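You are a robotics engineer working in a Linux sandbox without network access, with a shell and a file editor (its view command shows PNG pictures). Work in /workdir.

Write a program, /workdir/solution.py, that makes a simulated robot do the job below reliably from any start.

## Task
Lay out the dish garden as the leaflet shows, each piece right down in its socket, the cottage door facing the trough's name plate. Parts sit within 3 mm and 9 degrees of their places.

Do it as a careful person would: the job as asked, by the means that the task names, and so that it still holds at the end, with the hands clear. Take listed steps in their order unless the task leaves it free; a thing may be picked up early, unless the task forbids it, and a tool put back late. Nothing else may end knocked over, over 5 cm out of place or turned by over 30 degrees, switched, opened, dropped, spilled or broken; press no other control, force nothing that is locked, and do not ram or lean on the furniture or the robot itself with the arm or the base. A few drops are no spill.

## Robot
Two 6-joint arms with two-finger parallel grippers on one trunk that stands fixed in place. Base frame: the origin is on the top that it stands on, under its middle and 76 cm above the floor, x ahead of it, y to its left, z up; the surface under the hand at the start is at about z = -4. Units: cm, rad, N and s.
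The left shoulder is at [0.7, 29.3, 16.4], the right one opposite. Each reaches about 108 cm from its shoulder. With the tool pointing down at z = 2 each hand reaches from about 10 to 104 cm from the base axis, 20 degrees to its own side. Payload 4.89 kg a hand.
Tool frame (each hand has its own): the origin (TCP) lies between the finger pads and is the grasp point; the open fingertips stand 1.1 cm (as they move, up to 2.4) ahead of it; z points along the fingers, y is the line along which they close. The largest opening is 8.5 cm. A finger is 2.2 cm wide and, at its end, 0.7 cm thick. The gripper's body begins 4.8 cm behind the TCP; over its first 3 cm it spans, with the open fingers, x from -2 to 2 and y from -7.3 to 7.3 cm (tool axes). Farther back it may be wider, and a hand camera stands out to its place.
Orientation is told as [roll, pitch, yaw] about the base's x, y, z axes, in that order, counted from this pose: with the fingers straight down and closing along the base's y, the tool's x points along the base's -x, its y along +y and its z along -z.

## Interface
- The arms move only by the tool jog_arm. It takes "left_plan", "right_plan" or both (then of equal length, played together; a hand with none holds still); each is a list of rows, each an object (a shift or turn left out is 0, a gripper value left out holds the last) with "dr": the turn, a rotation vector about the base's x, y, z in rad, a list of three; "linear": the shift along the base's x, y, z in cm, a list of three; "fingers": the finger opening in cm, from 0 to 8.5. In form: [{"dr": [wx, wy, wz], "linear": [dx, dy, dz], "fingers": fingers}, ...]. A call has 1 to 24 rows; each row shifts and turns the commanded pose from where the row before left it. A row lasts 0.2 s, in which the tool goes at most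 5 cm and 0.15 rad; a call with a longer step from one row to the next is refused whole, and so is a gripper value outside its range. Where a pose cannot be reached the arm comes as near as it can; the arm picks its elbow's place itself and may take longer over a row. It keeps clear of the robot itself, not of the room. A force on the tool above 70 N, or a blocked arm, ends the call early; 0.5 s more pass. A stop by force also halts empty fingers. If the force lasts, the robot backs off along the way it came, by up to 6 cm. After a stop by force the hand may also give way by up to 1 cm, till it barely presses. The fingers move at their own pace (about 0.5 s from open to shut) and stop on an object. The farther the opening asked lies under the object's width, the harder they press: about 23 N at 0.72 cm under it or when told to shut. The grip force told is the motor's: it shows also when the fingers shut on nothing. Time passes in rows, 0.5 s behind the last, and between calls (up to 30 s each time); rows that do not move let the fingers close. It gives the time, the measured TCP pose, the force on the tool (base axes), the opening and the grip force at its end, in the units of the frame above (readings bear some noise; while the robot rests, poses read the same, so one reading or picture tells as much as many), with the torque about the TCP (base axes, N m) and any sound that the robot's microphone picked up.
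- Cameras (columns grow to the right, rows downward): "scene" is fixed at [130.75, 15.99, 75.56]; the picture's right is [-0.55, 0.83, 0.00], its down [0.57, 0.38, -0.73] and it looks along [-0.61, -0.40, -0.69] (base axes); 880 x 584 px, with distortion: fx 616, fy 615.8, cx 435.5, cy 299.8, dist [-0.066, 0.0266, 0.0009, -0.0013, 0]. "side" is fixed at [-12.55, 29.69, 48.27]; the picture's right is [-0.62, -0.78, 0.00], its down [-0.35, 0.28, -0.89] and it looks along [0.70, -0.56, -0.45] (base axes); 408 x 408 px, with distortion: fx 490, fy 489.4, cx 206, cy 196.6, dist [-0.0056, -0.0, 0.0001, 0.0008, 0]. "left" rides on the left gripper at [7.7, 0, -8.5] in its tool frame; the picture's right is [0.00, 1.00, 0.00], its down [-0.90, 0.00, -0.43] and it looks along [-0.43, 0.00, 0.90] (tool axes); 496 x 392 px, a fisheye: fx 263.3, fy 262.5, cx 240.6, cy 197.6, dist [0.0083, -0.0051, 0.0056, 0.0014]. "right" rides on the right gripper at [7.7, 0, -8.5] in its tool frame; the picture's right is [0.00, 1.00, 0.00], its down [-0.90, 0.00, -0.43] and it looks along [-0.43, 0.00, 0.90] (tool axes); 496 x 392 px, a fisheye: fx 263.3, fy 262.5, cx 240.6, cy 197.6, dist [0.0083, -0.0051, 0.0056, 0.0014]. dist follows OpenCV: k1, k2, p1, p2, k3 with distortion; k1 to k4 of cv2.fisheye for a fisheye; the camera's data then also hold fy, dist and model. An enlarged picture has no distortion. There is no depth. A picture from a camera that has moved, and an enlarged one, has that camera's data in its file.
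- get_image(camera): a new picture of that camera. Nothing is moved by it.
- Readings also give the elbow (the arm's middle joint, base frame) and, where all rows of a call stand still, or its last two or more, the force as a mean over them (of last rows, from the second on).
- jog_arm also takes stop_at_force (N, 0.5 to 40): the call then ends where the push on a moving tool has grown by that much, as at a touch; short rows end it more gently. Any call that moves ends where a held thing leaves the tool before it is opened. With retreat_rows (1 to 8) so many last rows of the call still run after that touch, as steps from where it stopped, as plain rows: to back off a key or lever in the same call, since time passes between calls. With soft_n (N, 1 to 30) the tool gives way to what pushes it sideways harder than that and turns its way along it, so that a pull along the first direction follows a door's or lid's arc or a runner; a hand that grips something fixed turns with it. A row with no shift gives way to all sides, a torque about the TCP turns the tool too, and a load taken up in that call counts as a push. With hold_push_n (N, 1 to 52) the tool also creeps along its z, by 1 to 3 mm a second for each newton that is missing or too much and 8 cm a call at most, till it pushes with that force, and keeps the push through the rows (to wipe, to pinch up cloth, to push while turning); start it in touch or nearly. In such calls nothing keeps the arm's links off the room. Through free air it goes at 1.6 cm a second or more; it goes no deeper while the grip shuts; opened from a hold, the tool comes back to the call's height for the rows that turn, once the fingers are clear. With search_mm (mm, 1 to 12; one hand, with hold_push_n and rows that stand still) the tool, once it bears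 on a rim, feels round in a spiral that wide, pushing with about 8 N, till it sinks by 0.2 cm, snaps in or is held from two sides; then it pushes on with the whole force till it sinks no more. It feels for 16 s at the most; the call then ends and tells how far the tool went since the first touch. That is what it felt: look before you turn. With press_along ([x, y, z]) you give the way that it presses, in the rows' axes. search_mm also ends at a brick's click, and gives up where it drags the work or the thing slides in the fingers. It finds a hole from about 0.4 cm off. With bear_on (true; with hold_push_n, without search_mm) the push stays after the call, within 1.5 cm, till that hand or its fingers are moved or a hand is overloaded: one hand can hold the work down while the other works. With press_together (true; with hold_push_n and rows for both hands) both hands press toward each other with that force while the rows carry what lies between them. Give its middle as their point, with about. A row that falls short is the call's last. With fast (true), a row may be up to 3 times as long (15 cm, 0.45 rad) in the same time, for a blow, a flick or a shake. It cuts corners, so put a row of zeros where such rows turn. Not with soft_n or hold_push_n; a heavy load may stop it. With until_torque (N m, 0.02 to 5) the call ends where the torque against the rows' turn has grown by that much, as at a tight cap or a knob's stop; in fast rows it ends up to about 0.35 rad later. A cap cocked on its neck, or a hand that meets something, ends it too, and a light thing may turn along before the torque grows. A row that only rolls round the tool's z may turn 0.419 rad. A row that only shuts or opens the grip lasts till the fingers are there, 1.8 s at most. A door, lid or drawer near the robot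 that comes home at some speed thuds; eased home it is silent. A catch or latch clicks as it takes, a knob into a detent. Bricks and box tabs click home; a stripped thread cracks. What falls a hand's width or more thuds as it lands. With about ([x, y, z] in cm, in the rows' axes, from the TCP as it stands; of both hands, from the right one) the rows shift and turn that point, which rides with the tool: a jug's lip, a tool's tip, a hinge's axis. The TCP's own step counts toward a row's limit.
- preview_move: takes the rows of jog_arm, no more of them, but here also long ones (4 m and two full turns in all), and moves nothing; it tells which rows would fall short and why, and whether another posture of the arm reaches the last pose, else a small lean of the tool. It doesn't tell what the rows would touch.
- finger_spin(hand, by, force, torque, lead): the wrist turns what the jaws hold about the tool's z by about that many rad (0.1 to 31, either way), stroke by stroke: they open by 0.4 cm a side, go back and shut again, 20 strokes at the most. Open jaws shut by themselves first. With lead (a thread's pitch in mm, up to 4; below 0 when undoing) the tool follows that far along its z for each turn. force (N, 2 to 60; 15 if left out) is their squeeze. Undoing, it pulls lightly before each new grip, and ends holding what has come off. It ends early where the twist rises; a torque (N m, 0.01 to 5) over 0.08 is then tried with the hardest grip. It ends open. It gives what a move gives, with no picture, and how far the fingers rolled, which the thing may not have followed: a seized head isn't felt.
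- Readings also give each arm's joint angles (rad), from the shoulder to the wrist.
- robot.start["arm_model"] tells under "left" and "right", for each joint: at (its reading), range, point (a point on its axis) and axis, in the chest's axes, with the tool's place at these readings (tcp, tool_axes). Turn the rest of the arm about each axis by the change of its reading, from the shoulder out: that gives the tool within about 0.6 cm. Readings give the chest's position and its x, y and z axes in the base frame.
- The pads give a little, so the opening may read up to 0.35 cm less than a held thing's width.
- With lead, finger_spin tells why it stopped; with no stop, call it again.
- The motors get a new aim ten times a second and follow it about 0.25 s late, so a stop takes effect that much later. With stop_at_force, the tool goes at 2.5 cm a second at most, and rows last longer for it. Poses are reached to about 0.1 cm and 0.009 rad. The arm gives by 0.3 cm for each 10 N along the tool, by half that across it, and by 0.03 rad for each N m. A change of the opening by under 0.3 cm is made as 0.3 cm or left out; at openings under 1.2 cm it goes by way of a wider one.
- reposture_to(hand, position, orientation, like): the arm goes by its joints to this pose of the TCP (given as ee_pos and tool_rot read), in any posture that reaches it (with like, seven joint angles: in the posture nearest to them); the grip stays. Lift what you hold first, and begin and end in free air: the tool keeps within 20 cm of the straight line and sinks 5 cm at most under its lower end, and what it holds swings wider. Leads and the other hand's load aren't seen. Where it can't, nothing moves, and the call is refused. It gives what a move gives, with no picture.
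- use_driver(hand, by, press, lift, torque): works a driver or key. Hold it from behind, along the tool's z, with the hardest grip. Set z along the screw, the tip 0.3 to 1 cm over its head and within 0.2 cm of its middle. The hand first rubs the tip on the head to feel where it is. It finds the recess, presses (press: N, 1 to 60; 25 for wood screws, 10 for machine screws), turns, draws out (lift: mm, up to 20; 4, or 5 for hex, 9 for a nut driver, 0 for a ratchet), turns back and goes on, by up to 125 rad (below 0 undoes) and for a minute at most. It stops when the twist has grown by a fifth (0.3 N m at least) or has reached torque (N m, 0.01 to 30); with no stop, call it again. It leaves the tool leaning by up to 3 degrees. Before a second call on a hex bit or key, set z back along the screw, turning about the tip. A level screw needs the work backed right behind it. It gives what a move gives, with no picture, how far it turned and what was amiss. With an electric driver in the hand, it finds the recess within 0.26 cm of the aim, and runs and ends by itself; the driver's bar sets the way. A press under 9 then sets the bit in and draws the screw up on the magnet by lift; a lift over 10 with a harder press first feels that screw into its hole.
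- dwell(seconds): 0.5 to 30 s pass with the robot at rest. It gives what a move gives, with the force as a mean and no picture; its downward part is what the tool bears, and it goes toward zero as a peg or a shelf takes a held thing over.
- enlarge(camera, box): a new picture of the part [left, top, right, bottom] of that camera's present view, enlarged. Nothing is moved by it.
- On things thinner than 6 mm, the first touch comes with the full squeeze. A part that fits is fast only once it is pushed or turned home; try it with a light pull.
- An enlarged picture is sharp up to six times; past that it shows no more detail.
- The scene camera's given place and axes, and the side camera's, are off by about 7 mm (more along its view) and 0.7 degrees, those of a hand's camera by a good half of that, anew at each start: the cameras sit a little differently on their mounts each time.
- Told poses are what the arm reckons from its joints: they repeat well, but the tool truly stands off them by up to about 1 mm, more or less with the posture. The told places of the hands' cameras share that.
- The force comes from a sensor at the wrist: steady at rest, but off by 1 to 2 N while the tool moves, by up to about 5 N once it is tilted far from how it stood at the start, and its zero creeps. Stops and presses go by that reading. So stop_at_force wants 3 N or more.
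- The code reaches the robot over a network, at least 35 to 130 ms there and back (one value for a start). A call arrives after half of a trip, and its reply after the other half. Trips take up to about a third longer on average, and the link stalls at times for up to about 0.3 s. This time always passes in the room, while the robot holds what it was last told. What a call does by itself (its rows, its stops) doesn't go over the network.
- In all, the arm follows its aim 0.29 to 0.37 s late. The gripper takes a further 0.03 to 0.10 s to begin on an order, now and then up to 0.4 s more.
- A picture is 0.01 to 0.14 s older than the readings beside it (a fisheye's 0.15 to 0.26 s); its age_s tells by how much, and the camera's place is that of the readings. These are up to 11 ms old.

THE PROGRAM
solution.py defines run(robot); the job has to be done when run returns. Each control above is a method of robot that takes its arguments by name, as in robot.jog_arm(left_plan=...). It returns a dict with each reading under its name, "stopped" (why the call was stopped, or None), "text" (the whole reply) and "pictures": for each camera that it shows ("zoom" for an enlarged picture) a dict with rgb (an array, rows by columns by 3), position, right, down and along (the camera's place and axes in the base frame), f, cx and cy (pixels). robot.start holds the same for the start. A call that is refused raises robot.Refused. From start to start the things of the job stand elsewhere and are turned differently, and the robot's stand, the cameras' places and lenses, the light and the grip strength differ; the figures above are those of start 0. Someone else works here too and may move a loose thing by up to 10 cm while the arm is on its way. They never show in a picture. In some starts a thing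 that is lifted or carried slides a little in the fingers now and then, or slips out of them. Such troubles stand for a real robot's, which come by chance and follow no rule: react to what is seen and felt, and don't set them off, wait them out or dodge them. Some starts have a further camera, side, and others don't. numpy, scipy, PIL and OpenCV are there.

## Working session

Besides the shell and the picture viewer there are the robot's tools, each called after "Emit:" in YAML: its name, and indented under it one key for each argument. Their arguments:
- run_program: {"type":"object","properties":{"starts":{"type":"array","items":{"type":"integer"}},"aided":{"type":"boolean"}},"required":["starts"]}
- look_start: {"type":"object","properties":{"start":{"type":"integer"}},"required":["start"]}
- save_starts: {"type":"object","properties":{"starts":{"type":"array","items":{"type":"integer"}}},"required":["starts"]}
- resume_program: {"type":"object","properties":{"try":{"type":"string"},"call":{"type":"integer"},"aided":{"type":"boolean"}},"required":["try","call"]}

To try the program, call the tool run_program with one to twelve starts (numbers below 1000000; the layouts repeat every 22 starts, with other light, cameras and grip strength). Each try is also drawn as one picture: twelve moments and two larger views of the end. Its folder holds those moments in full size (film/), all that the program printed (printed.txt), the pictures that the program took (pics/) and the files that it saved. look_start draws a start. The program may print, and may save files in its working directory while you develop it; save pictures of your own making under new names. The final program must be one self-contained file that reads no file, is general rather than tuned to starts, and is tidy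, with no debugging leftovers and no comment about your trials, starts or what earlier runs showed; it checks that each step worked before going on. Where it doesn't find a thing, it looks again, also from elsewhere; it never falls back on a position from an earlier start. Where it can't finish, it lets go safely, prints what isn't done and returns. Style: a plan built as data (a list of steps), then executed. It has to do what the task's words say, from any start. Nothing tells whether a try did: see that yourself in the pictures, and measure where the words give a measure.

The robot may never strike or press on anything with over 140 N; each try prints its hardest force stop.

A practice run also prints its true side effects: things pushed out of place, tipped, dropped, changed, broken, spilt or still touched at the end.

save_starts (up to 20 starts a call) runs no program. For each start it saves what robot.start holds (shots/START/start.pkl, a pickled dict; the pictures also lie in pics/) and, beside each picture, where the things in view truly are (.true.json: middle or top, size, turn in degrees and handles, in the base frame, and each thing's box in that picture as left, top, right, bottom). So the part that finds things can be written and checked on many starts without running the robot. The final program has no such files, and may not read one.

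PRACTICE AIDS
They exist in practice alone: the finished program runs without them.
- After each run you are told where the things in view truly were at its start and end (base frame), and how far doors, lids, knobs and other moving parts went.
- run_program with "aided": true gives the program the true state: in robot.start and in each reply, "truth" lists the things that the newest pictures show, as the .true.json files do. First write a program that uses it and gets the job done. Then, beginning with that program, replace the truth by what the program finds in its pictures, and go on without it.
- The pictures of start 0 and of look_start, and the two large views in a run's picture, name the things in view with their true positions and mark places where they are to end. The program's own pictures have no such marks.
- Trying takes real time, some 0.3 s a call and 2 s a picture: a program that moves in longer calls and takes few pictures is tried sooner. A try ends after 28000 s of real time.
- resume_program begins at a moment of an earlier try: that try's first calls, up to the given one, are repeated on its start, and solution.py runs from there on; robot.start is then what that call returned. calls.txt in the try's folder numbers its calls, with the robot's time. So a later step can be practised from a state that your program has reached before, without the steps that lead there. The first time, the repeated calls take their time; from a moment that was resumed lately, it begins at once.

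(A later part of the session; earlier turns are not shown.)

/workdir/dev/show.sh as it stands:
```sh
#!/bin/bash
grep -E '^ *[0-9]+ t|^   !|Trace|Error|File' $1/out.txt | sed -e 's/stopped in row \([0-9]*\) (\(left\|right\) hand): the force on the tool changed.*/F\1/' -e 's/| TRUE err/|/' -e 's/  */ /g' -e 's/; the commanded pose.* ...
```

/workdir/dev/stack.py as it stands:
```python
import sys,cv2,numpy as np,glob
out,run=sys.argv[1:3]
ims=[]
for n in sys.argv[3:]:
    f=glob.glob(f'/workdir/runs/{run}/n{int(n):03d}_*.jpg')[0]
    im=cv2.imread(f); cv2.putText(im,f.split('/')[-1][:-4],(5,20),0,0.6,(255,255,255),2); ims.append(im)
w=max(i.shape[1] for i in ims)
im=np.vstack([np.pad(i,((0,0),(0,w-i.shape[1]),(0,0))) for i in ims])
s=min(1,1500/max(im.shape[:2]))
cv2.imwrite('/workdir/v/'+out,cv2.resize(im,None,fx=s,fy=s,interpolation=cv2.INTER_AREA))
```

```bash
cd /workdir && python dev/stack.py a.jpg 020_start54 20 32 35 47; cat src/i_finding.py; cat src/d_paints.py
```

```text
# ---------------------------------------------------------------- finding pieces

Finding = namedtuple("Finding", "quality frame standing")
UNSEEN = Finding(0.0, None, False)
SURE, LIKELY, POSSIBLE, FAINT = 0.75, 0.55, 0.35, 0.25
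HALF_TURN = pose(rotation=spin(np.pi * Z))


def tilt_of(frame):
    return angle_between(frame[..., :3, 2], Z)


def standing_on(level, frame):
    """A prior: the piece stands upright at this level, near this pose."""
    def prior(other):
        return np.r_[other[:2, 2] / 0.004, (other[2, 3] - level) / 0.04, other[:2, 3] - frame[:2, 3]]
    return prior


def best_of(findings):
    return max([UNSEEN, *findings], key=lambda finding: finding.quality)


def facing(shape, frame, views):
    """How much better the colours suit this pose than the one half a turn on, over the cm2 where they differ."""
    total = 0.0
    for view in views:
        patch = Patch(view, carry(frame, shape.middle), shape.radius + 0.5, 0.1)
        (depths, ours), (_, theirs) = (patch.paints(shape, turned[:3, :3]) for turned in (frame, frame @ HALF_TURN))
        cells = (ours != theirs) & (np.minimum(ours, theirs) > LEAVES) & (patch.open_range > depths - 0.2)
        if cells.any():
            (a, peak_a), (b, peak_b) = (paint_density(patch.colours[cells], paints[cells]) for paints in (ours, theirs))
            total += np.log((a / peak_a + 0.01) / (b / peak_b + 0.01)).sum() * patch.cell ** 2
    return total


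class Search:
    """Looks in some views for a piece of a kind whose middle is within `span` of a spot."""

    def __init__(self, kind, views, spot, span, space):
        self.kind, self.shape, self.space, self.solids = kind, kind.shape, space, impassable(space)
        self.views = views = [replace(view, wary=True) for view in views]
        steps = np.arange(-span, span + 1e-6, 0.2)
        places = spot + np.stack(np.meshgrid(steps, steps, np.arange(-2.1, 2.2, 0.3)), axis=-1).reshape(-1, 3)
        over_table = within(carry(inv(space.room), places), TABLE_X, TABLE_Y, -0.5)
        self.places = places[over_table & (distance_to(self.solids, places, 1.0) > 0.2)]
        self.heights = self.places[:, 2] - ground_under(space.trough, self.places)
        self.patches = [Patch(view, spot, self.shape.radius + 2.0 + span, 0.2) for view in views]
        self.worths = [min(np.sqrt(view.sharpness(spot) / 40), 1) for view in views]
        size = len(self.patches[0].shown) - len(self.patches[0].grid(self.shape.radius + 0.5)) + 1
        self.lookups = [np.clip(np.round(patch.cells(self.places)).astype(int) + size // 2, 0, size - 1) @ [1, size]
                        for patch in self.patches]

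    def placed(self, rotation, count=None):
        """The score and pose of the best place for this rotation, by the paints in the first `count` views."""
        if not len(self.places):
            return -1.0, None
        agreed = counted = 0.0
        for patch, worth, lookup in zip(self.patches[:count], self.worths, self.lookups):
            score, share = patch.scores(self.shape, rotation)
            agreed, counted = agreed + (worth * score * share).ravel()[lookup], counted + (worth * share).ravel()[lookup]
        gap = np.abs(self.heights + ((self.kind.body.corners - self.shape.middle) @ rotation[2]).min())
        scores = agreed / np.maximum(counted, 0.3) - 0.08 * np.minimum(gap, 1.5)
        best = scores.argmax()
        return scores[best], pose(self.places[best] - rotation @ self.shape.middle, rotation)

    def rough(self, rotations, count):
        if len(rotations) > 100:
            rotations = sorted(rotations, key=lambda rotation: -self.placed(rotation, 1)[0])[:60]
        found = sorted((self.placed(rotation) for rotation in rotations), key=lambda entry: -entry[0])
        return [frame for score, frame in found[:count] if score > max(0.25, found[0][0] - 0.2)]

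    def settle(self, frame, standing):
        """What comes of fitting the piece's edges, starting at this pose."""
        levels = ground_under(self.space.trough, frame[:3, 3] + 0.6 * np.array([X, Y, -X, -Y]))
        level = levels[np.abs(levels - frame[2, 3]).argmin()]
        prior = standing_on(level, frame) if standing else near(frame, 0.4, 0.3, about=self.shape.middle)
        fit = refine(self.shape, frame, self.views, prior, (0.5, 0.3, 0.15))
        if self.kind.repeats == 1 and facing(self.shape, fit.frame, self.views) < 0:
            fit = fit._replace(frame=fit.frame @ HALF_TURN)
        sunk = -distance_to(self.solids, carry(fit.frame, self.kind.body.corners), 1.0).min()
        doubt = 0.3 * max(sunk - 0.4, 0)
        if not standing:
            by_a_step = np.ptp(ground_under(self.space.trough, around(carry(fit.frame, self.shape.middle), self.shape.radius))) > 0
            off_rest = 0 if by_a_step else angle_between(self.kind.rests, fit.frame[2, :3]).min()
            doubt += 0.04 + 0.015 * tilt_of(fit.frame) + np.interp(off_rest / DEG, (6, 14), (0, 0.07))
        return Finding(quality(self.shape, fit, self.views) - doubt, fit.frame, standing)

    def standing(self):
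        return best_of(self.settle(frame, True) for frame in self.rough(self.kind.upright(), 2))

    def around(self, frame):
        """The best finding that starts from about this pose's rotation, or from one that looks alike."""
        turned = [self.placed((frame @ turn)[:3, :3])[1] for turn in [np.eye(4)] + self.kind.look_alikes()]
        return best_of(self.settle(start, False) for start in turned if start is not None)

    def upright_or_leaning(self):
        standing = self.standing()
        return best_of([standing, self.settle(standing.frame, False)]) if standing.quality > 0 else standing

    def tumbled(self):
        frames = self.rough(np.concatenate([self.kind.upright(), self.kind.tumbled()]), 6)
        best = best_of(self.settle(frame, False) for frame in frames)
        return best_of([best, self.around(best.frame)]) if best.quality > POSSIBLE else best


def marked_spots(view, marks, space):
    """For each of these paints, the places on the table where the view shows a patch of it, with its strength."""
    cell = 0.3
    points = carry(space.room, level_grid((TABLE_X[0] - 2, TABLE_X[1]), TABLE_Y, 0, cell))
    points[..., 2] = ground_under(space.trough, points) + 2.0
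    shown = replace(view, wary=True).shows(points) & (distance_to(space.furniture(), points, 2.0) > 0.5)
    if not shown.any():
        return {}
    colours = view.colours(view.sample(view.project(points)[0], 0.2 * np.median(view.sharpness(points[shown]))))
    spots = {}
    for mark in marks:
        like = np.float32(likeness(colours, mark) * shown)
        blobs = cv2.GaussianBlur(like, (0, 0), 0.7 / cell) - cv2.GaussianBlur(like, (0, 0), 2.5 / cell)
        peaks = (blobs > 0.12) & (blobs >= cv2.dilate(blobs, np.ones((15, 15), np.uint8)))
        spots[mark] = list(zip(blobs[peaks], points[peaks] - 0.4 * Z))
    return spots


def views_of(views, spot, count=2):
    """The views that show a spot best, each from another place."""
    probes = spot + 1.5 * np.vstack([np.eye(3), -np.eye(3)[:2], np.zeros(3)])
    ranked = sorted(((view.shows(probes).mean() ** 2 * np.sqrt(view.sharpness(spot)), index)
                     for index, view in enumerate(views)), reverse=True)
    chosen = []
    for worth, index in ranked:
        sight = views[index].eye[:3, 3] - spot
        if worth > 0.4 and all(angle_between(sight, other.eye[:3, 3] - spot) > 0.1 for other in chosen):
            chosen.append(views[index])
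    return chosen[:count]


@dataclass(eq=False)
class Piece:
    """A piece of the kit: its step in the plan, its pose where that is known, and how well it is known."""
    kind: Kind
    step: tuple = None
    frame: np.ndarray = None
    standing: bool = False
    quality: float = 0.0
    studied: bool = False
    seated: bool = False
    last_seen: np.ndarray = None
    rejected: list = field(default_factory=list)
    shunned: list = field(default_factory=list)

    @property
    def middle(self):
        return carry(self.frame, self.kind.shape.middle)

    def found(self, finding, studied=False):
        (self.quality, self.frame, self.standing), self.studied, self.seated = finding, studied, False

    def lost(self, near_spot):
        self.found(UNSEEN)
        self.last_seen = near_spot


def in_the_way(pieces, but=None):
    return [(piece.kind.shape, piece.frame) for piece in pieces if piece.frame is not None and piece is not but]


def is_taken(pieces, point):
    return any(shape.distance(carry(inv(frame), point)) < 0.5 for shape, frame in in_the_way(pieces))


def discover(pieces, new_views, other_views, space):
    """Looks through the new views for the pieces whose places aren't known, the surest first.

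    A faint likeness is worth following up only for a piece that has not led astray more than once.
    """
    marks = {piece.kind.mark for piece in pieces if piece.frame is None}
    spots = {mark: [] for mark in marks}
    for view in new_views:
        for mark, found in marked_spots(view.behind(in_the_way(pieces)), marks, space).items():
            spots[mark] += found
    for thorough, enough in ((False, SURE), (True, LIKELY)):
        views = [view.behind(in_the_way(pieces)) for view in new_views + other_views]
        offers = []
        for kind in dict.fromkeys(piece.kind for piece in pieces if piece.frame is None):
            for spot in [spot for spot in distinct(spots[kind.mark]) if not is_taken(pieces, spot)][:8]:
                if chosen := views_of(views, spot):
                    search = Search(kind, chosen, spot, 2.6, space)
                    offers.append((best_of([search.standing(), search.tumbled() if thorough else UNSEEN]), kind))
        for finding, kind in sorted(offers, key=lambda offer: -offer[0].quality):
            piece = next((piece for piece in pieces if piece.kind is kind and piece.frame is None), None)
            if piece and finding.quality > (FAINT if thorough and len(piece.rejected) < 2 else enough):
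                middle = carry(finding.frame, kind.shape.middle)
                doubted = sum(np.linalg.norm(middle - spot) < 2 for spot, _ in piece.rejected)
                if doubted <= (finding.quality > SURE) and not is_taken(pieces, middle):
                    piece.found(finding)
                    note("found", piece, finding)  #DBG


def distinct(spots):
    """The spots by falling strength, without those that lie by a stronger one."""
    kept = []
    for _, spot in sorted(spots, key=lambda entry: -entry[0]):
        if all(np.linalg.norm(spot - other) > 2.2 for other in kept):
            kept.append(spot)
    return kept
# ---------------------------------------------------------------- colours

SHADE_FLOOR = 4.0
BOARD_COLOUR = np.array([5.09, 0.20, -0.36])
NEUTRAL = np.array([0.02, -0.08])
# Log brightness, redness and blueness of each paint once the board has its own colour, then how
# far its strength and its hue stray. What "leaves" look like is left open.
PAINTS = {
    "wood": (4.7, 0.25, -0.41, 0.075, 0.04), "leaves": (4.0, 0.0, -0.5, 1.0, 1.0),
    "moss": (4.3, -0.19, -0.96, 0.25, 0.10), "ring": (5.3, 0.10, -0.28, 0.08, 0.05),
    "glaze": (4.5, -0.10, 0.05, 0.20, 0.15),
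    "plaster": (5.1, 0.10, -0.20, 0.06, 0.03), "recess": (4.8, 0.11, -0.22, 0.05, 0.03),
    "white": (5.1, 0.11, -0.19, 0.07, 0.03), "stem": (4.8, 0.16, -0.24, 0.07, 0.025),
    "stone": (4.4, 0.09, -0.17, 0.065, 0.03), "slate": (4.2, 0.04, -0.17, 0.055, 0.03),
    "bore": (3.4, 0.07, -0.15, 0.08, 0.06), "blue": (4.25, -0.16, 0.29, 0.22, 0.12),
    "amber": (4.6, 0.26, -0.83, 0.16, 0.06), "panes": (4.3, 0.27, -0.85, 0.55, 0.08),
    "brick": (4.5, 0.79, -0.36, 0.11, 0.05), "flue": (3.65, 0.74, -0.28, 0.16, 0.06),
    "clay": (4.65, 0.64, -0.54, 0.10, 0.05), "red": (4.15, 1.42, -0.33, 0.40, 0.15),
    "yellow": (4.45, 0.30, -1.95, 0.75, 0.10), "timber": (4.0, 0.48, -0.47, 0.11, 0.055),
    "water": (3.1, -0.28, 0.17, 0.25, 0.10), "deck": (4.6, 0.41, -0.52, 0.09, 0.035),
    "rail": (4.2, 0.96, -0.47, 0.22, 0.16), "soil": (3.55, 0.52, -0.55, 0.14, 0.07),
    "straw": (4.45, 0.48, -1.13, 0.18, 0.05), "lime": (3.95, -0.47, -1.23, 0.17, 0.10),
    "pink": (4.25, 0.84, 0.15, 0.13, 0.11), "teal": (4.2, -0.84, -0.11, 0.24, 0.08),
}
PAINT_NAMES = list(PAINTS)
PAINT_TABLE = np.array(list(PAINTS.values()), np.float32)
WOOD, LEAVES, MOSS, NOTHING = 0, 1, 2, -1
BRIGHTNESS_SPREAD = 0.5


def colours_of(rgb):
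    """Log brightness, and how much more red and more blue there is than green."""
    red, green, blue = np.moveaxis(np.log(rgb + SHADE_FLOOR), -1, 0)
    return np.stack([(red + green + blue) / 3, red - green, blue - green], axis=-1)


def paint_density(colours, paints):
    """The density of these paints at these colours, and their highest density."""
    light, red, blue, strength, hue = np.moveaxis(PAINT_TABLE[paints], -1, 0)
    way = unit(np.stack([red, blue], axis=-1) - NEUTRAL).astype(np.float32)
    off_red, off_blue = colours[..., 1] - red, colours[..., 2] - blue
    square = (((colours[..., 0] - light) / BRIGHTNESS_SPREAD) ** 2
              + ((off_red * way[..., 0] + off_blue * way[..., 1]) / strength) ** 2
              + ((off_blue * way[..., 0] - off_red * way[..., 1]) / hue) ** 2)
    return np.exp(-square / 2) / (strength * hue), 1 / (strength * hue)


def likeness(colours, paints):
    """From 0 to 1, how sure it is that these colours are these paints rather than wood, moss or anything else."""
    density, peak = paint_density(colours, paints)
    rivals = sum(np.where(np.asarray(paints) == rival, 0, paint_density(colours, rival)[0]) for rival in (WOOD, MOSS))
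    return density / (density + rivals + 0.01 * peak)
```

View /workdir/v/a.jpg

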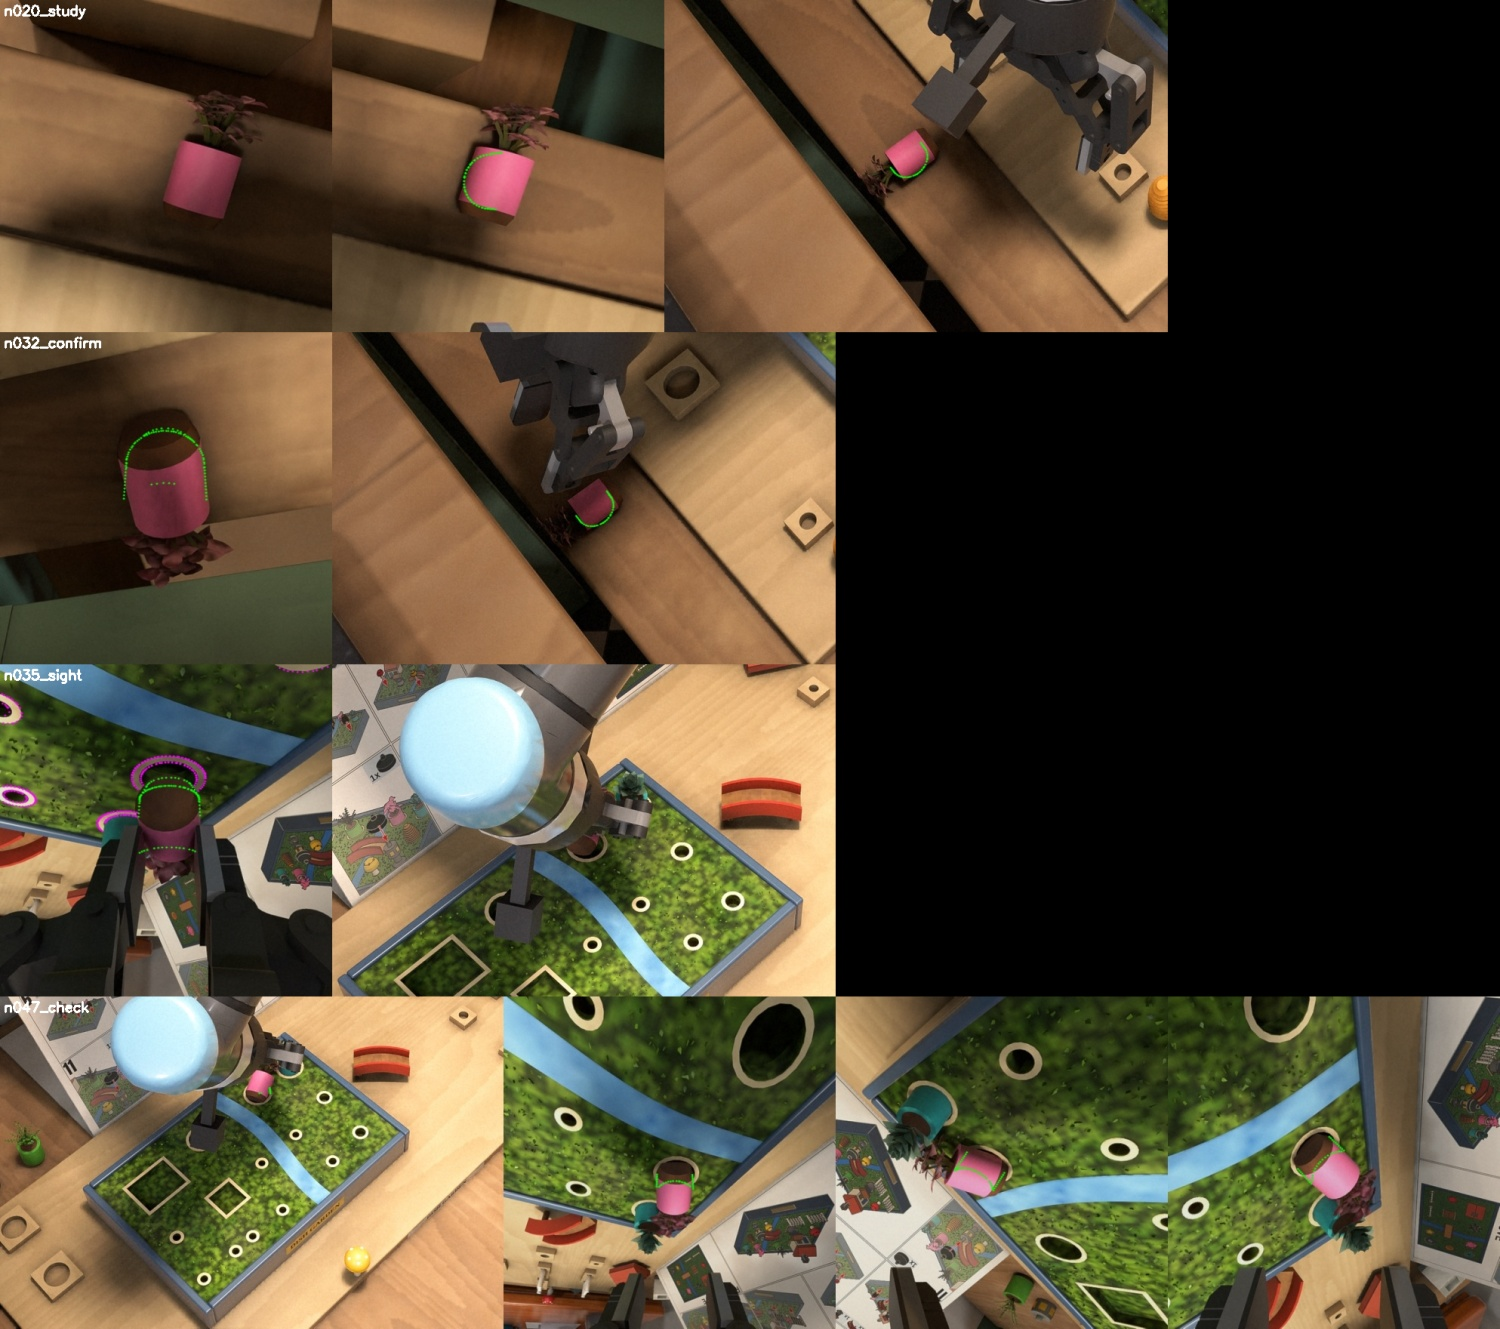

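```bash
cd /workdir && cat dev/t46.py; python dev/t46.py 020_start54 20 'nerve plant' 2>&1 | tail -30; bash dev/show.sh runs/020_start54 150 | sed -n '5,24p'
```

```text
exec(open('/workdir/dev/lib.py').read())
run,n,name=sys.argv[1],int(sys.argv[2]),sys.argv[3]
d=load_note(run,n); k=KINDS[name]; sp=d['space']; TT=d['truth'].get('things',[])
vs=[v.behind([(KINDS[kk].shape,f) for kk,f,s in d['pieces'] if f is not None and (kk!=name or np.linalg.norm(f[:3,3]-d['frame'][:3,3])>5)]) for v in d['vs']]
spot=carry(d['frame'],k.shape.middle); t0=time.time()
S=Search(k,vs,spot,2.6,sp); _s=Search.settle; seen=[]
def settle(self,frame,standing):
    f=_s(self,frame,standing); seen.append(f)
    parts=[(round(float(edges_borne_out(k.shape,f.frame,v).sum())),len(edges_borne_out(k.shape,f.frame,v))) for v in self.views]
    print(f"from {tilt_of(frame)/DEG:.0f} q {f.quality:.2f} {'S' if standing else ''}",true_err(k,f.frame,TT),[round(float(agreement(k.shape,f.frame,v)[0]),2) for v in self.views],parts); return f
Search.settle=settle
b=best_of([S.standing(),S.tumbled()]); print('best',b.quality,true_err(k,b.frame,TT),time.time()-t0)
cv2.imwrite('/workdir/v/a.jpg',np.hstack([cv2.resize(im,(int(im.shape[1]*500/im.shape[0]),500)) for im in [draw(v,[(k.shape,b.frame)]) for v in vs]]))
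from 0 q 0.78 S (array([-0.7 , -0.03,  0.95]), np.float64(0.0), 87) [0.0, 0.74, 0.63] [(0, 0), (28, 49), (20, 52)]
from 25 q 0.42  (array([-0.96,  0.9 ,  1.37]), np.float64(31.7), 87) [0.74, 0.0, 0.51] [(26, 47), (0, 0), (12, 22)]
from 25 q 0.58  (array([-0.02,  0.68,  1.2 ]), np.float64(37.5), 87) [0.64, 0.69, 0.68] [(33, 70), (42, 70), (34, 60)]
from 25 q 0.54  (array([-1.63,  0.42,  1.06]), np.float64(43.2), 87) [0.66, 0.64, 0.58] [(38, 78), (32, 72), (31, 82)]
from 0 q 0.57  (array([-0.82, -0.31,  1.29]), np.float64(23.3), 87) [0.65, 0.66, 0.59] [(23, 53), (42, 85), (38, 91)]
from 50 q 0.57  (array([-0.69,  1.26,  0.37]), np.float64(72.1), 87) [0.66, 0.6, 0.54] [(52, 99), (33, 83), (30, 85)]
from 25 q 0.55  (array([0.02, 0.3 , 1.17]), np.float64(33.4), 87) [0.72, 0.59, 0.6] [(40, 68), (32, 79), (33, 78)]
from 37 q 0.54  (array([0.11, 0.5 , 0.85]), np.float64(47.5), 87) [0.63, 0.64, 0.7] [(42, 87), (43, 89), (48, 85)]
from 143 q 0.36  (array([-0.11, -0.05, -0.44]), np.float64(135.8), 87) [0.49, 0.51, 0.49] [(40, 102), (47, 103), (45, 109)]
best 0.7810083130058443 (array([-0.7 , -0.03,  0.95]), np.float64(0.0), 87) 1.1191353797912598
 5 t51 c29 found bridge q 0.91 foot [-18.84 0.45 -2.8 ] tilt 0.1 yaw 134 S | [-0.07 0.01 -0. ] tilt 0 yaw -46.0 foot -2.8
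 6 t51 c29 found fence q 0.90 foot [-39.33 -5.31 -2.8 ] tilt 0.0 yaw 0 S | [-0.06 -0.05 -0. ] tilt 0 yaw -180.0 foot -2.8
 7 t51 c29 found fence q 0.90 foot [-39.36 1.78 -2.8 ] tilt 0.0 yaw 0 S | [-0.09 -0.06 -0. ] tilt 0 yaw -180.0 foot -2.8
 8 t51 c29 found lantern post q 0.87 foot [-54.79 -14.4 -4. ] tilt 0.0 yaw -2 S | [-0.03 -0.04 -0.05] tilt 0 yaw 16.0 foot -4.0
 9 t51 c29 found red toadstool q 0.85 foot [-54.82 0.17 -4. ] tilt 0.0 yaw -5 S | [-0.15 -0.08 0. ] tilt 0 yaw -37.0 foot -4.0
 10 t51 c29 found cottage q 0.85 foot [-39.36 -20.58 -4. ] tilt 0.1 yaw 22 S | [ 0. -0.02 0. ] tilt 0 yaw -159.0 foot -4.0
 11 t51 c29 found yellow toadstool q 0.77 foot [ 0.32 15.37 -2.8 ] tilt 0.0 yaw -2 S | [-0.11 0.02 0. ] tilt 0 yaw 51.0 foot -2.8
 12 t51 c29 found well q 0.77 foot [-45.6 15.64 -2.8 ] tilt 0.1 yaw 120 S | [-0.04 -0.01 -0.05] tilt 0 yaw 120.0 foot -2.8
 13 t51 c29 found chimney q 0.83 foot [-32.55 14.83 -2.8 ] tilt 0.0 yaw 69 S | [-0.08 -0.02 -0. ] tilt 0 yaw 161.0 foot -2.8
 14 t51 c29 found firebox q 0.73 foot [ 20.12 -19.51 -4. ] tilt 0.0 yaw -25 S | [-0.01 0.04 -0. ] tilt 0 yaw 42.0 foot -4.0
 15 t51 c29 found lantern roof q 0.70 foot [-53.15 -5.15 -4. ] tilt 0.0 yaw 40 S | [-0.08 -0.09 -0. ] tilt 0 yaw -110.0 foot -4.0
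 16 t51 c29 found nerve plant q 0.62 foot [30.32 -3.67 -2.47] tilt 87.6 yaw 136 | [-0.8 1.32 0.13] tilt 87 yaw 97.0 foot -4.7
 17 t51 c29 found echeveria q 0.62 foot [-14.83 13.87 -2.8 ] tilt 0.0 yaw -45 S | [-0.17 -0.17 -0. ] tilt 0 yaw 123.0 foot -2.8
 18 t51 c29 found fern q 0.56 foot [ 14.74 -18.97 -4. ] tilt 0.0 yaw 7 S | [-0.1 0.09 0.05] tilt 0 yaw 156.0 foot -4.0
 19 t68 c34 study echeveria q 0.81 foot [-14.79 13.88 -2.81] tilt 0.0 yaw 6 S | [-0.13 -0.16 -0.01] tilt 0 yaw 123.0 foot -2.8
 20 t78 c40 study nerve plant q 0.79 foot [30.64 -2.61 -4. ] tilt 0.0 yaw 4 S | [-0.69 -0.05 0.95] tilt 87 yaw 97.0 foot -4.7
 21 t84 c45 study fern q 0.84 foot [ 14.77 -18.96 -4.01] tilt 0.0 yaw 14 S | [-0.06 0.09 0.04] tilt 0 yaw 156.0 foot -4.0
 22 t93 c50 study firebox q 0.89 foot [ 20.17 -19.44 -3.99] tilt 0.0 yaw -7 S | [0.03 0.12 0.01] tilt 0 yaw 42.0 foot -4.0
 23 t121 c58 study lantern roof q 0.71 foot [-53.08 -5.02 -4.01] tilt 0.0 yaw 16 S | [-0.01 0.04 -0.01] tilt 0 yaw -110.0 foot -4.0
 24 t121 c58 move echeveria left seat w2.40 cost 1.4 tilts 20/20 cam low tip-foot [0.49 0.28 1.89] 
```

```bash
cd /workdir && cat > dev/t51.py <<'E'
import re,glob,collections,numpy as np,sys
for what in ('confirm','sight','check','inspect','study'):
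    Q=collections.defaultdict(list)
    for run in sorted(sum((glob.glob('/workdir/runs/'+t+'_*') for t in sys.argv[1:]),[])):
        for line in open(run+'/out.txt'):
            m=re.match(r' *(\d+) t\d+ c\d+ '+what+r' (.*?) q (\S+) .* tilt (\S+) yaw .*TRUE err \[(.*?)\] tilt (\S+)',line)
            if m and np.linalg.norm(np.array(m[5].split(),float))<.6 and abs(float(m[4])-float(m[6]))<10: Q[m[2]].append(float(m[3]))
    print(what,'; '.join(f"{k[:10]} {np.sort(v)[0]:.2f}/{np.sort(v)[min(1,len(v)-1)]:.2f}/{np.median(v):.2f}" for k,v in Q.items()))
E
python dev/t51.py 018 020
```

```text
confirm fern 0.62/0.77/0.86; echeveria 0.80/0.87/0.92; nerve plan 0.70/0.79/0.89; cottage 0.67/0.73/0.85; cottage ro 0.65/0.67/0.90; chimney 0.65/0.66/0.88; beehive 0.71/0.86/0.93; bridge 0.58/0.70/0.79; well 0.65/0.68/0.82; yellow toa 0.79/0.80/0.86; red toadst 0.82/0.83/0.86; fence 0.73/0.73/0.89; lantern po 0.77/0.82/0.91; firebox 0.64/0.71/0.84; lantern ro 0.74/0.75/0.84
sight echeveria 0.56/0.79/0.88; nerve plan 0.77/0.86/0.91; fern 0.58/0.80/0.89; cottage 0.61/0.66/0.84; cottage ro 0.47/0.61/0.83; chimney 0.55/0.61/0.72; beehive 0.61/0.70/0.82; bridge 0.56/0.57/0.64; well 0.58/0.59/0.77; yellow toa 0.58/0.64/0.73; red toadst 0.56/0.57/0.68; fence 0.48/0.51/0.73; lantern po 0.49/0.53/0.80; firebox 0.66/0.72/0.81; lantern ro 0.40/0.51/0.73
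check echeveria 0.81/0.85/0.88; nerve plan 0.69/0.70/0.84; fern 0.66/0.66/0.89; cottage 0.73/0.78/0.88; cottage ro 0.77/0.82/0.89; chimney 0.72/0.77/0.81; beehive 0.89/0.91/0.94; bridge 0.67/0.71/0.77; well 0.73/0.74/0.78; yellow toa 0.76/0.76/0.82; red toadst 0.75/0.77/0.81; fence 0.77/0.79/0.85; lantern po 0.74/0.74/0.81; firebox 0.73/0.74/0.79; lantern ro 0.72/0.73/0.83
inspect echeveria 0.72/0.73/0.80; nerve plan 0.78/0.78/0.83; fern 0.71/0.71/0.75; cottage 0.48/0.50/0.58; cottage ro 0.84/0.85/0.88; chimney 0.70/0.71/0.76; beehive 0.84/0.84/0.89; bridge 0.73/0.75/0.78; well 0.63/0.67/0.69; yellow toa 0.72/0.73/0.77; red toadst 0.76/0.77/0.79; fence 0.69/0.70/0.74; lantern po 0.71/0.71/0.79; firebox 0.11/0.16/0.34; lantern ro 0.77/0.79/0.83
study nerve plan 0.73/0.74/0.86; fern 0.63/0.76/0.80; chimney 0.65/0.70/0.72; yellow toa 0.66/0.79/0.79; firebox 0.68/0.69/0.78; cottage 0.66/0.69/0.69; beehive 0.77/0.79/0.80; well 0.64/0.64/0.71; lantern ro 0.71/0.75/0.78; cottage ro 0.44/0.47/0.54; echeveria 0.61/0.81/0.83; bridge 0.62/0.65/0.72; fence 0.56/0.78/0.67; lantern po 0.70/0.72/0.78
```

```bash
cd /workdir; ls; wc -l src/*; ls runs | tail -30
```

```text
__pycache__
build.py
dev
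pics
runs
shots
snap
solution.py
src
start0
v
   144 src/a_geometry.py
   120 src/b_arm.py
   204 src/c_space.py
    52 src/d_paints.py
    85 src/e_shapes.py
   330 src/f_sight.py
   181 src/g_kit.py
   173 src/h_bench.py
   206 src/i_finding.py
   238 src/j_moves.py
   113 src/k_rig.py
    24 src/l_plan.py
   209 src/m_scout.py
   299 src/n_job.py
  2378 total
012_start21
012_start3
012_start5
013_start1
013_start6
014_start6
015_start6
016_start6
017_start21
017_start3
018_start0
018_start14
018_start17
018_start21
018_start5
018_start8
019_start0
019_start5
020_start46
020_start48
020_start50
020_start53
020_start54
020_start55
020_start57
020_start59
020_start60
020_start62
020_start63
020_start64
```

```bash
cd /workdir; cat src/i_finding.py
```

```text
# ---------------------------------------------------------------- finding pieces

Finding = namedtuple("Finding", "quality frame standing")
UNSEEN = Finding(0.0, None, False)
SURE, LIKELY, POSSIBLE, FAINT = 0.75, 0.55, 0.35, 0.25
HALF_TURN = pose(rotation=spin(np.pi * Z))


def tilt_of(frame):
    return angle_between(frame[..., :3, 2], Z)


def standing_on(level, frame):
    """A prior: the piece stands upright at this level, near this pose."""
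    def prior(other):
        return np.r_[other[:2, 2] / 0.004, (other[2, 3] - level) / 0.04, other[:2, 3] - frame[:2, 3]]
    return prior


def best_of(findings):
    return max([UNSEEN, *findings], key=lambda finding: finding.quality)


def facing(shape, frame, views):
    """How much better the colours suit this pose than the one half a turn on, over the cm2 where they differ."""
    total = 0.0
    for view in views:
        patch = Patch(view, carry(frame, shape.middle), shape.radius + 0.5, 0.1)
        (depths, ours), (_, theirs) = (patch.paints(shape, turned[:3, :3]) for turned in (frame, frame @ HALF_TURN))
        cells = (ours != theirs) & (np.minimum(ours, theirs) > LEAVES) & (patch.open_range > depths - 0.2)
        if cells.any():
            (a, peak_a), (b, peak_b) = (paint_density(patch.colours[cells], paints[cells]) for paints in (ours, theirs))
            total += np.log((a / peak_a + 0.01) / (b / peak_b + 0.01)).sum() * patch.cell ** 2
    return total


class Search:
    """Looks in some views for a piece of a kind whose middle is within `span` of a spot."""

    def __init__(self, kind, views, spot, span, space):
        self.kind, self.shape, self.space, self.solids = kind, kind.shape, space, impassable(space)
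        self.views = views = [replace(view, wary=True) for view in views]
        steps = np.arange(-span, span + 1e-6, 0.2)
        places = spot + np.stack(np.meshgrid(steps, steps, np.arange(-2.1, 2.2, 0.3)), axis=-1).reshape(-1, 3)
        over_table = within(carry(inv(space.room), places), TABLE_X, TABLE_Y, -0.5)
        self.places = places[over_table & (distance_to(self.solids, places, 1.0) > 0.2)]
        self.heights = self.places[:, 2] - ground_under(space.trough, self.places)
        self.patches = [Patch(view, spot, self.shape.radius + 2.0 + span, 0.2) for view in views]
        self.worths = [min(np.sqrt(view.sharpness(spot) / 40), 1) for view in views]
        size = len(self.patches[0].shown) - len(self.patches[0].grid(self.shape.radius + 0.5)) + 1
        self.lookups = [np.clip(np.round(patch.cells(self.places)).astype(int) + size // 2, 0, size - 1) @ [1, size]
                        for patch in self.patches]

    def placed(self, rotation, count=None):
        """The score and pose of the best place for this rotation, by the paints in the first `count` views."""
        if not len(self.places):
            return -1.0, None
        agreed = counted = 0.0
        for patch, worth, lookup in zip(self.patches[:count], self.worths, self.lookups):
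            score, share = patch.scores(self.shape, rotation)
            agreed, counted = agreed + (worth * score * share).ravel()[lookup], counted + (worth * share).ravel()[lookup]
        gap = np.abs(self.heights + ((self.kind.body.corners - self.shape.middle) @ rotation[2]).min())
        scores = agreed / np.maximum(counted, 0.3) - 0.08 * np.minimum(gap, 1.5)
        best = scores.argmax()
        return scores[best], pose(self.places[best] - rotation @ self.shape.middle, rotation)

    def rough(self, rotations, count):
        if len(rotations) > 100:
            rotations = sorted(rotations, key=lambda rotation: -self.placed(rotation, 1)[0])[:60]
        found = sorted((self.placed(rotation) for rotation in rotations), key=lambda entry: -entry[0])
        return [frame for score, frame in found[:count] if score > max(0.25, found[0][0] - 0.2)]

    def settle(self, frame, standing):
        """What comes of fitting the piece's edges, starting at this pose."""
        levels = ground_under(self.space.trough, frame[:3, 3] + 0.6 * np.array([X, Y, -X, -Y]))
        level = levels[np.abs(levels - frame[2, 3]).argmin()]
        prior = standing_on(level, frame) if standing else near(frame, 0.4, 0.3, about=self.shape.middle)
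        fit = refine(self.shape, frame, self.views, prior, (0.5, 0.3, 0.15))
        if self.kind.repeats == 1 and facing(self.shape, fit.frame, self.views) < 0:
            fit = fit._replace(frame=fit.frame @ HALF_TURN)
        sunk = -distance_to(self.solids, carry(fit.frame, self.kind.body.corners), 1.0).min()
        doubt = 0.3 * max(sunk - 0.4, 0)
        if not standing:
            by_a_step = np.ptp(ground_under(self.space.trough, around(carry(fit.frame, self.shape.middle), self.shape.radius))) > 0
            off_rest = 0 if by_a_step else angle_between(self.kind.rests, fit.frame[2, :3]).min()
            doubt += 0.04 + 0.015 * tilt_of(fit.frame) + np.interp(off_rest / DEG, (6, 14), (0, 0.07))
        return Finding(quality(self.shape, fit, self.views) - doubt, fit.frame, standing)

    def standing(self):
        return best_of(self.settle(frame, True) for frame in self.rough(self.kind.upright(), 2))

    def around(self, frame):
        """The best finding that starts from about this pose's rotation, or from one that looks alike."""
        turned = [self.placed((frame @ turn)[:3, :3])[1] for turn in [np.eye(4)] + self.kind.look_alikes()]
        return best_of(self.settle(start, False) for start in turned if start is not None)

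    def upright_or_leaning(self):
        standing = self.standing()
        return best_of([standing, self.settle(standing.frame, False)]) if standing.quality > 0 else standing

    def tumbled(self):
        frames = self.rough(np.concatenate([self.kind.upright(), self.kind.tumbled()]), 6)
        best = best_of(self.settle(frame, False) for frame in frames)
        return best_of([best, self.around(best.frame)]) if best.quality > POSSIBLE else best


def marked_spots(view, marks, space):
    """For each of these paints, the places on the table where the view shows a patch of it, with its strength."""
    cell = 0.3
    points = carry(space.room, level_grid((TABLE_X[0] - 2, TABLE_X[1]), TABLE_Y, 0, cell))
    points[..., 2] = ground_under(space.trough, points) + 2.0
    shown = replace(view, wary=True).shows(points) & (distance_to(space.furniture(), points, 2.0) > 0.5)
    if not shown.any():
        return {}
    colours = view.colours(view.sample(view.project(points)[0], 0.2 * np.median(view.sharpness(points[shown]))))
    spots = {}
    for mark in marks:
        like = np.float32(likeness(colours, mark) * shown)
        blobs = cv2.GaussianBlur(like, (0, 0), 0.7 / cell) - cv2.GaussianBlur(like, (0, 0), 2.5 / cell)
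        peaks = (blobs > 0.12) & (blobs >= cv2.dilate(blobs, np.ones((15, 15), np.uint8)))
        spots[mark] = list(zip(blobs[peaks], points[peaks] - 0.4 * Z))
    return spots


def views_of(views, spot, count=2):
    """The views that show a spot best, each from another place."""
    probes = spot + 1.5 * np.vstack([np.eye(3), -np.eye(3)[:2], np.zeros(3)])
    ranked = sorted(((view.shows(probes).mean() ** 2 * np.sqrt(view.sharpness(spot)), index)
                     for index, view in enumerate(views)), reverse=True)
    chosen = []
    for worth, index in ranked:
        sight = views[index].eye[:3, 3] - spot
        if worth > 0.4 and all(angle_between(sight, other.eye[:3, 3] - spot) > 0.1 for other in chosen):
            chosen.append(views[index])
    return chosen[:count]


@dataclass(eq=False)
class Piece:
    """A piece of the kit: its step in the plan, its pose where that is known, and how well it is known."""
    kind: Kind
    step: tuple = None
    frame: np.ndarray = None
    standing: bool = False
    quality: float = 0.0
    studied: bool = False
    seated: bool = False
    last_seen: np.ndarray = None
    rejected: list = field(default_factory=list)
    shunned: list = field(default_factory=list)

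    @property
    def middle(self):
        return carry(self.frame, self.kind.shape.middle)

    def found(self, finding, studied=False):
        (self.quality, self.frame, self.standing), self.studied, self.seated = finding, studied, False

    def lost(self, near_spot):
        self.found(UNSEEN)
        self.last_seen = near_spot


def in_the_way(pieces, but=None):
    return [(piece.kind.shape, piece.frame) for piece in pieces if piece.frame is not None and piece is not but]


def is_taken(pieces, point):
    return any(shape.distance(carry(inv(frame), point)) < 0.5 for shape, frame in in_the_way(pieces))


def discover(pieces, new_views, other_views, space):
    """Looks through the new views for the pieces whose places aren't known, the surest first.

    A faint likeness is worth following up only for a piece that has not led astray more than once.
    """
    marks = {piece.kind.mark for piece in pieces if piece.frame is None}
    spots = {mark: [] for mark in marks}
    for view in new_views:
        for mark, found in marked_spots(view.behind(in_the_way(pieces)), marks, space).items():
            spots[mark] += found
    for thorough, enough in ((False, SURE), (True, LIKELY)):
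        views = [view.behind(in_the_way(pieces)) for view in new_views + other_views]
        offers = []
        for kind in dict.fromkeys(piece.kind for piece in pieces if piece.frame is None):
            for spot in [spot for spot in distinct(spots[kind.mark]) if not is_taken(pieces, spot)][:8]:
                if chosen := views_of(views, spot):
                    search = Search(kind, chosen, spot, 2.6, space)
                    offers.append((best_of([search.standing(), search.tumbled() if thorough else UNSEEN]), kind))
        for finding, kind in sorted(offers, key=lambda offer: -offer[0].quality):
            piece = next((piece for piece in pieces if piece.kind is kind and piece.frame is None), None)
            if piece and finding.quality > (FAINT if thorough and len(piece.rejected) < 2 else enough):
                middle = carry(finding.frame, kind.shape.middle)
                doubted = sum(np.linalg.norm(middle - spot) < 2 for spot, _ in piece.rejected)
                if doubted <= (finding.quality > SURE) and not is_taken(pieces, middle):
                    piece.found(finding)
                    note("found", piece, finding)  #DBG


def distinct(spots):
    """The spots by falling strength, without those that lie by a stronger one."""
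    kept = []
    for _, spot in sorted(spots, key=lambda entry: -entry[0]):
        if all(np.linalg.norm(spot - other) > 2.2 for other in kept):
            kept.append(spot)
    return kept
```

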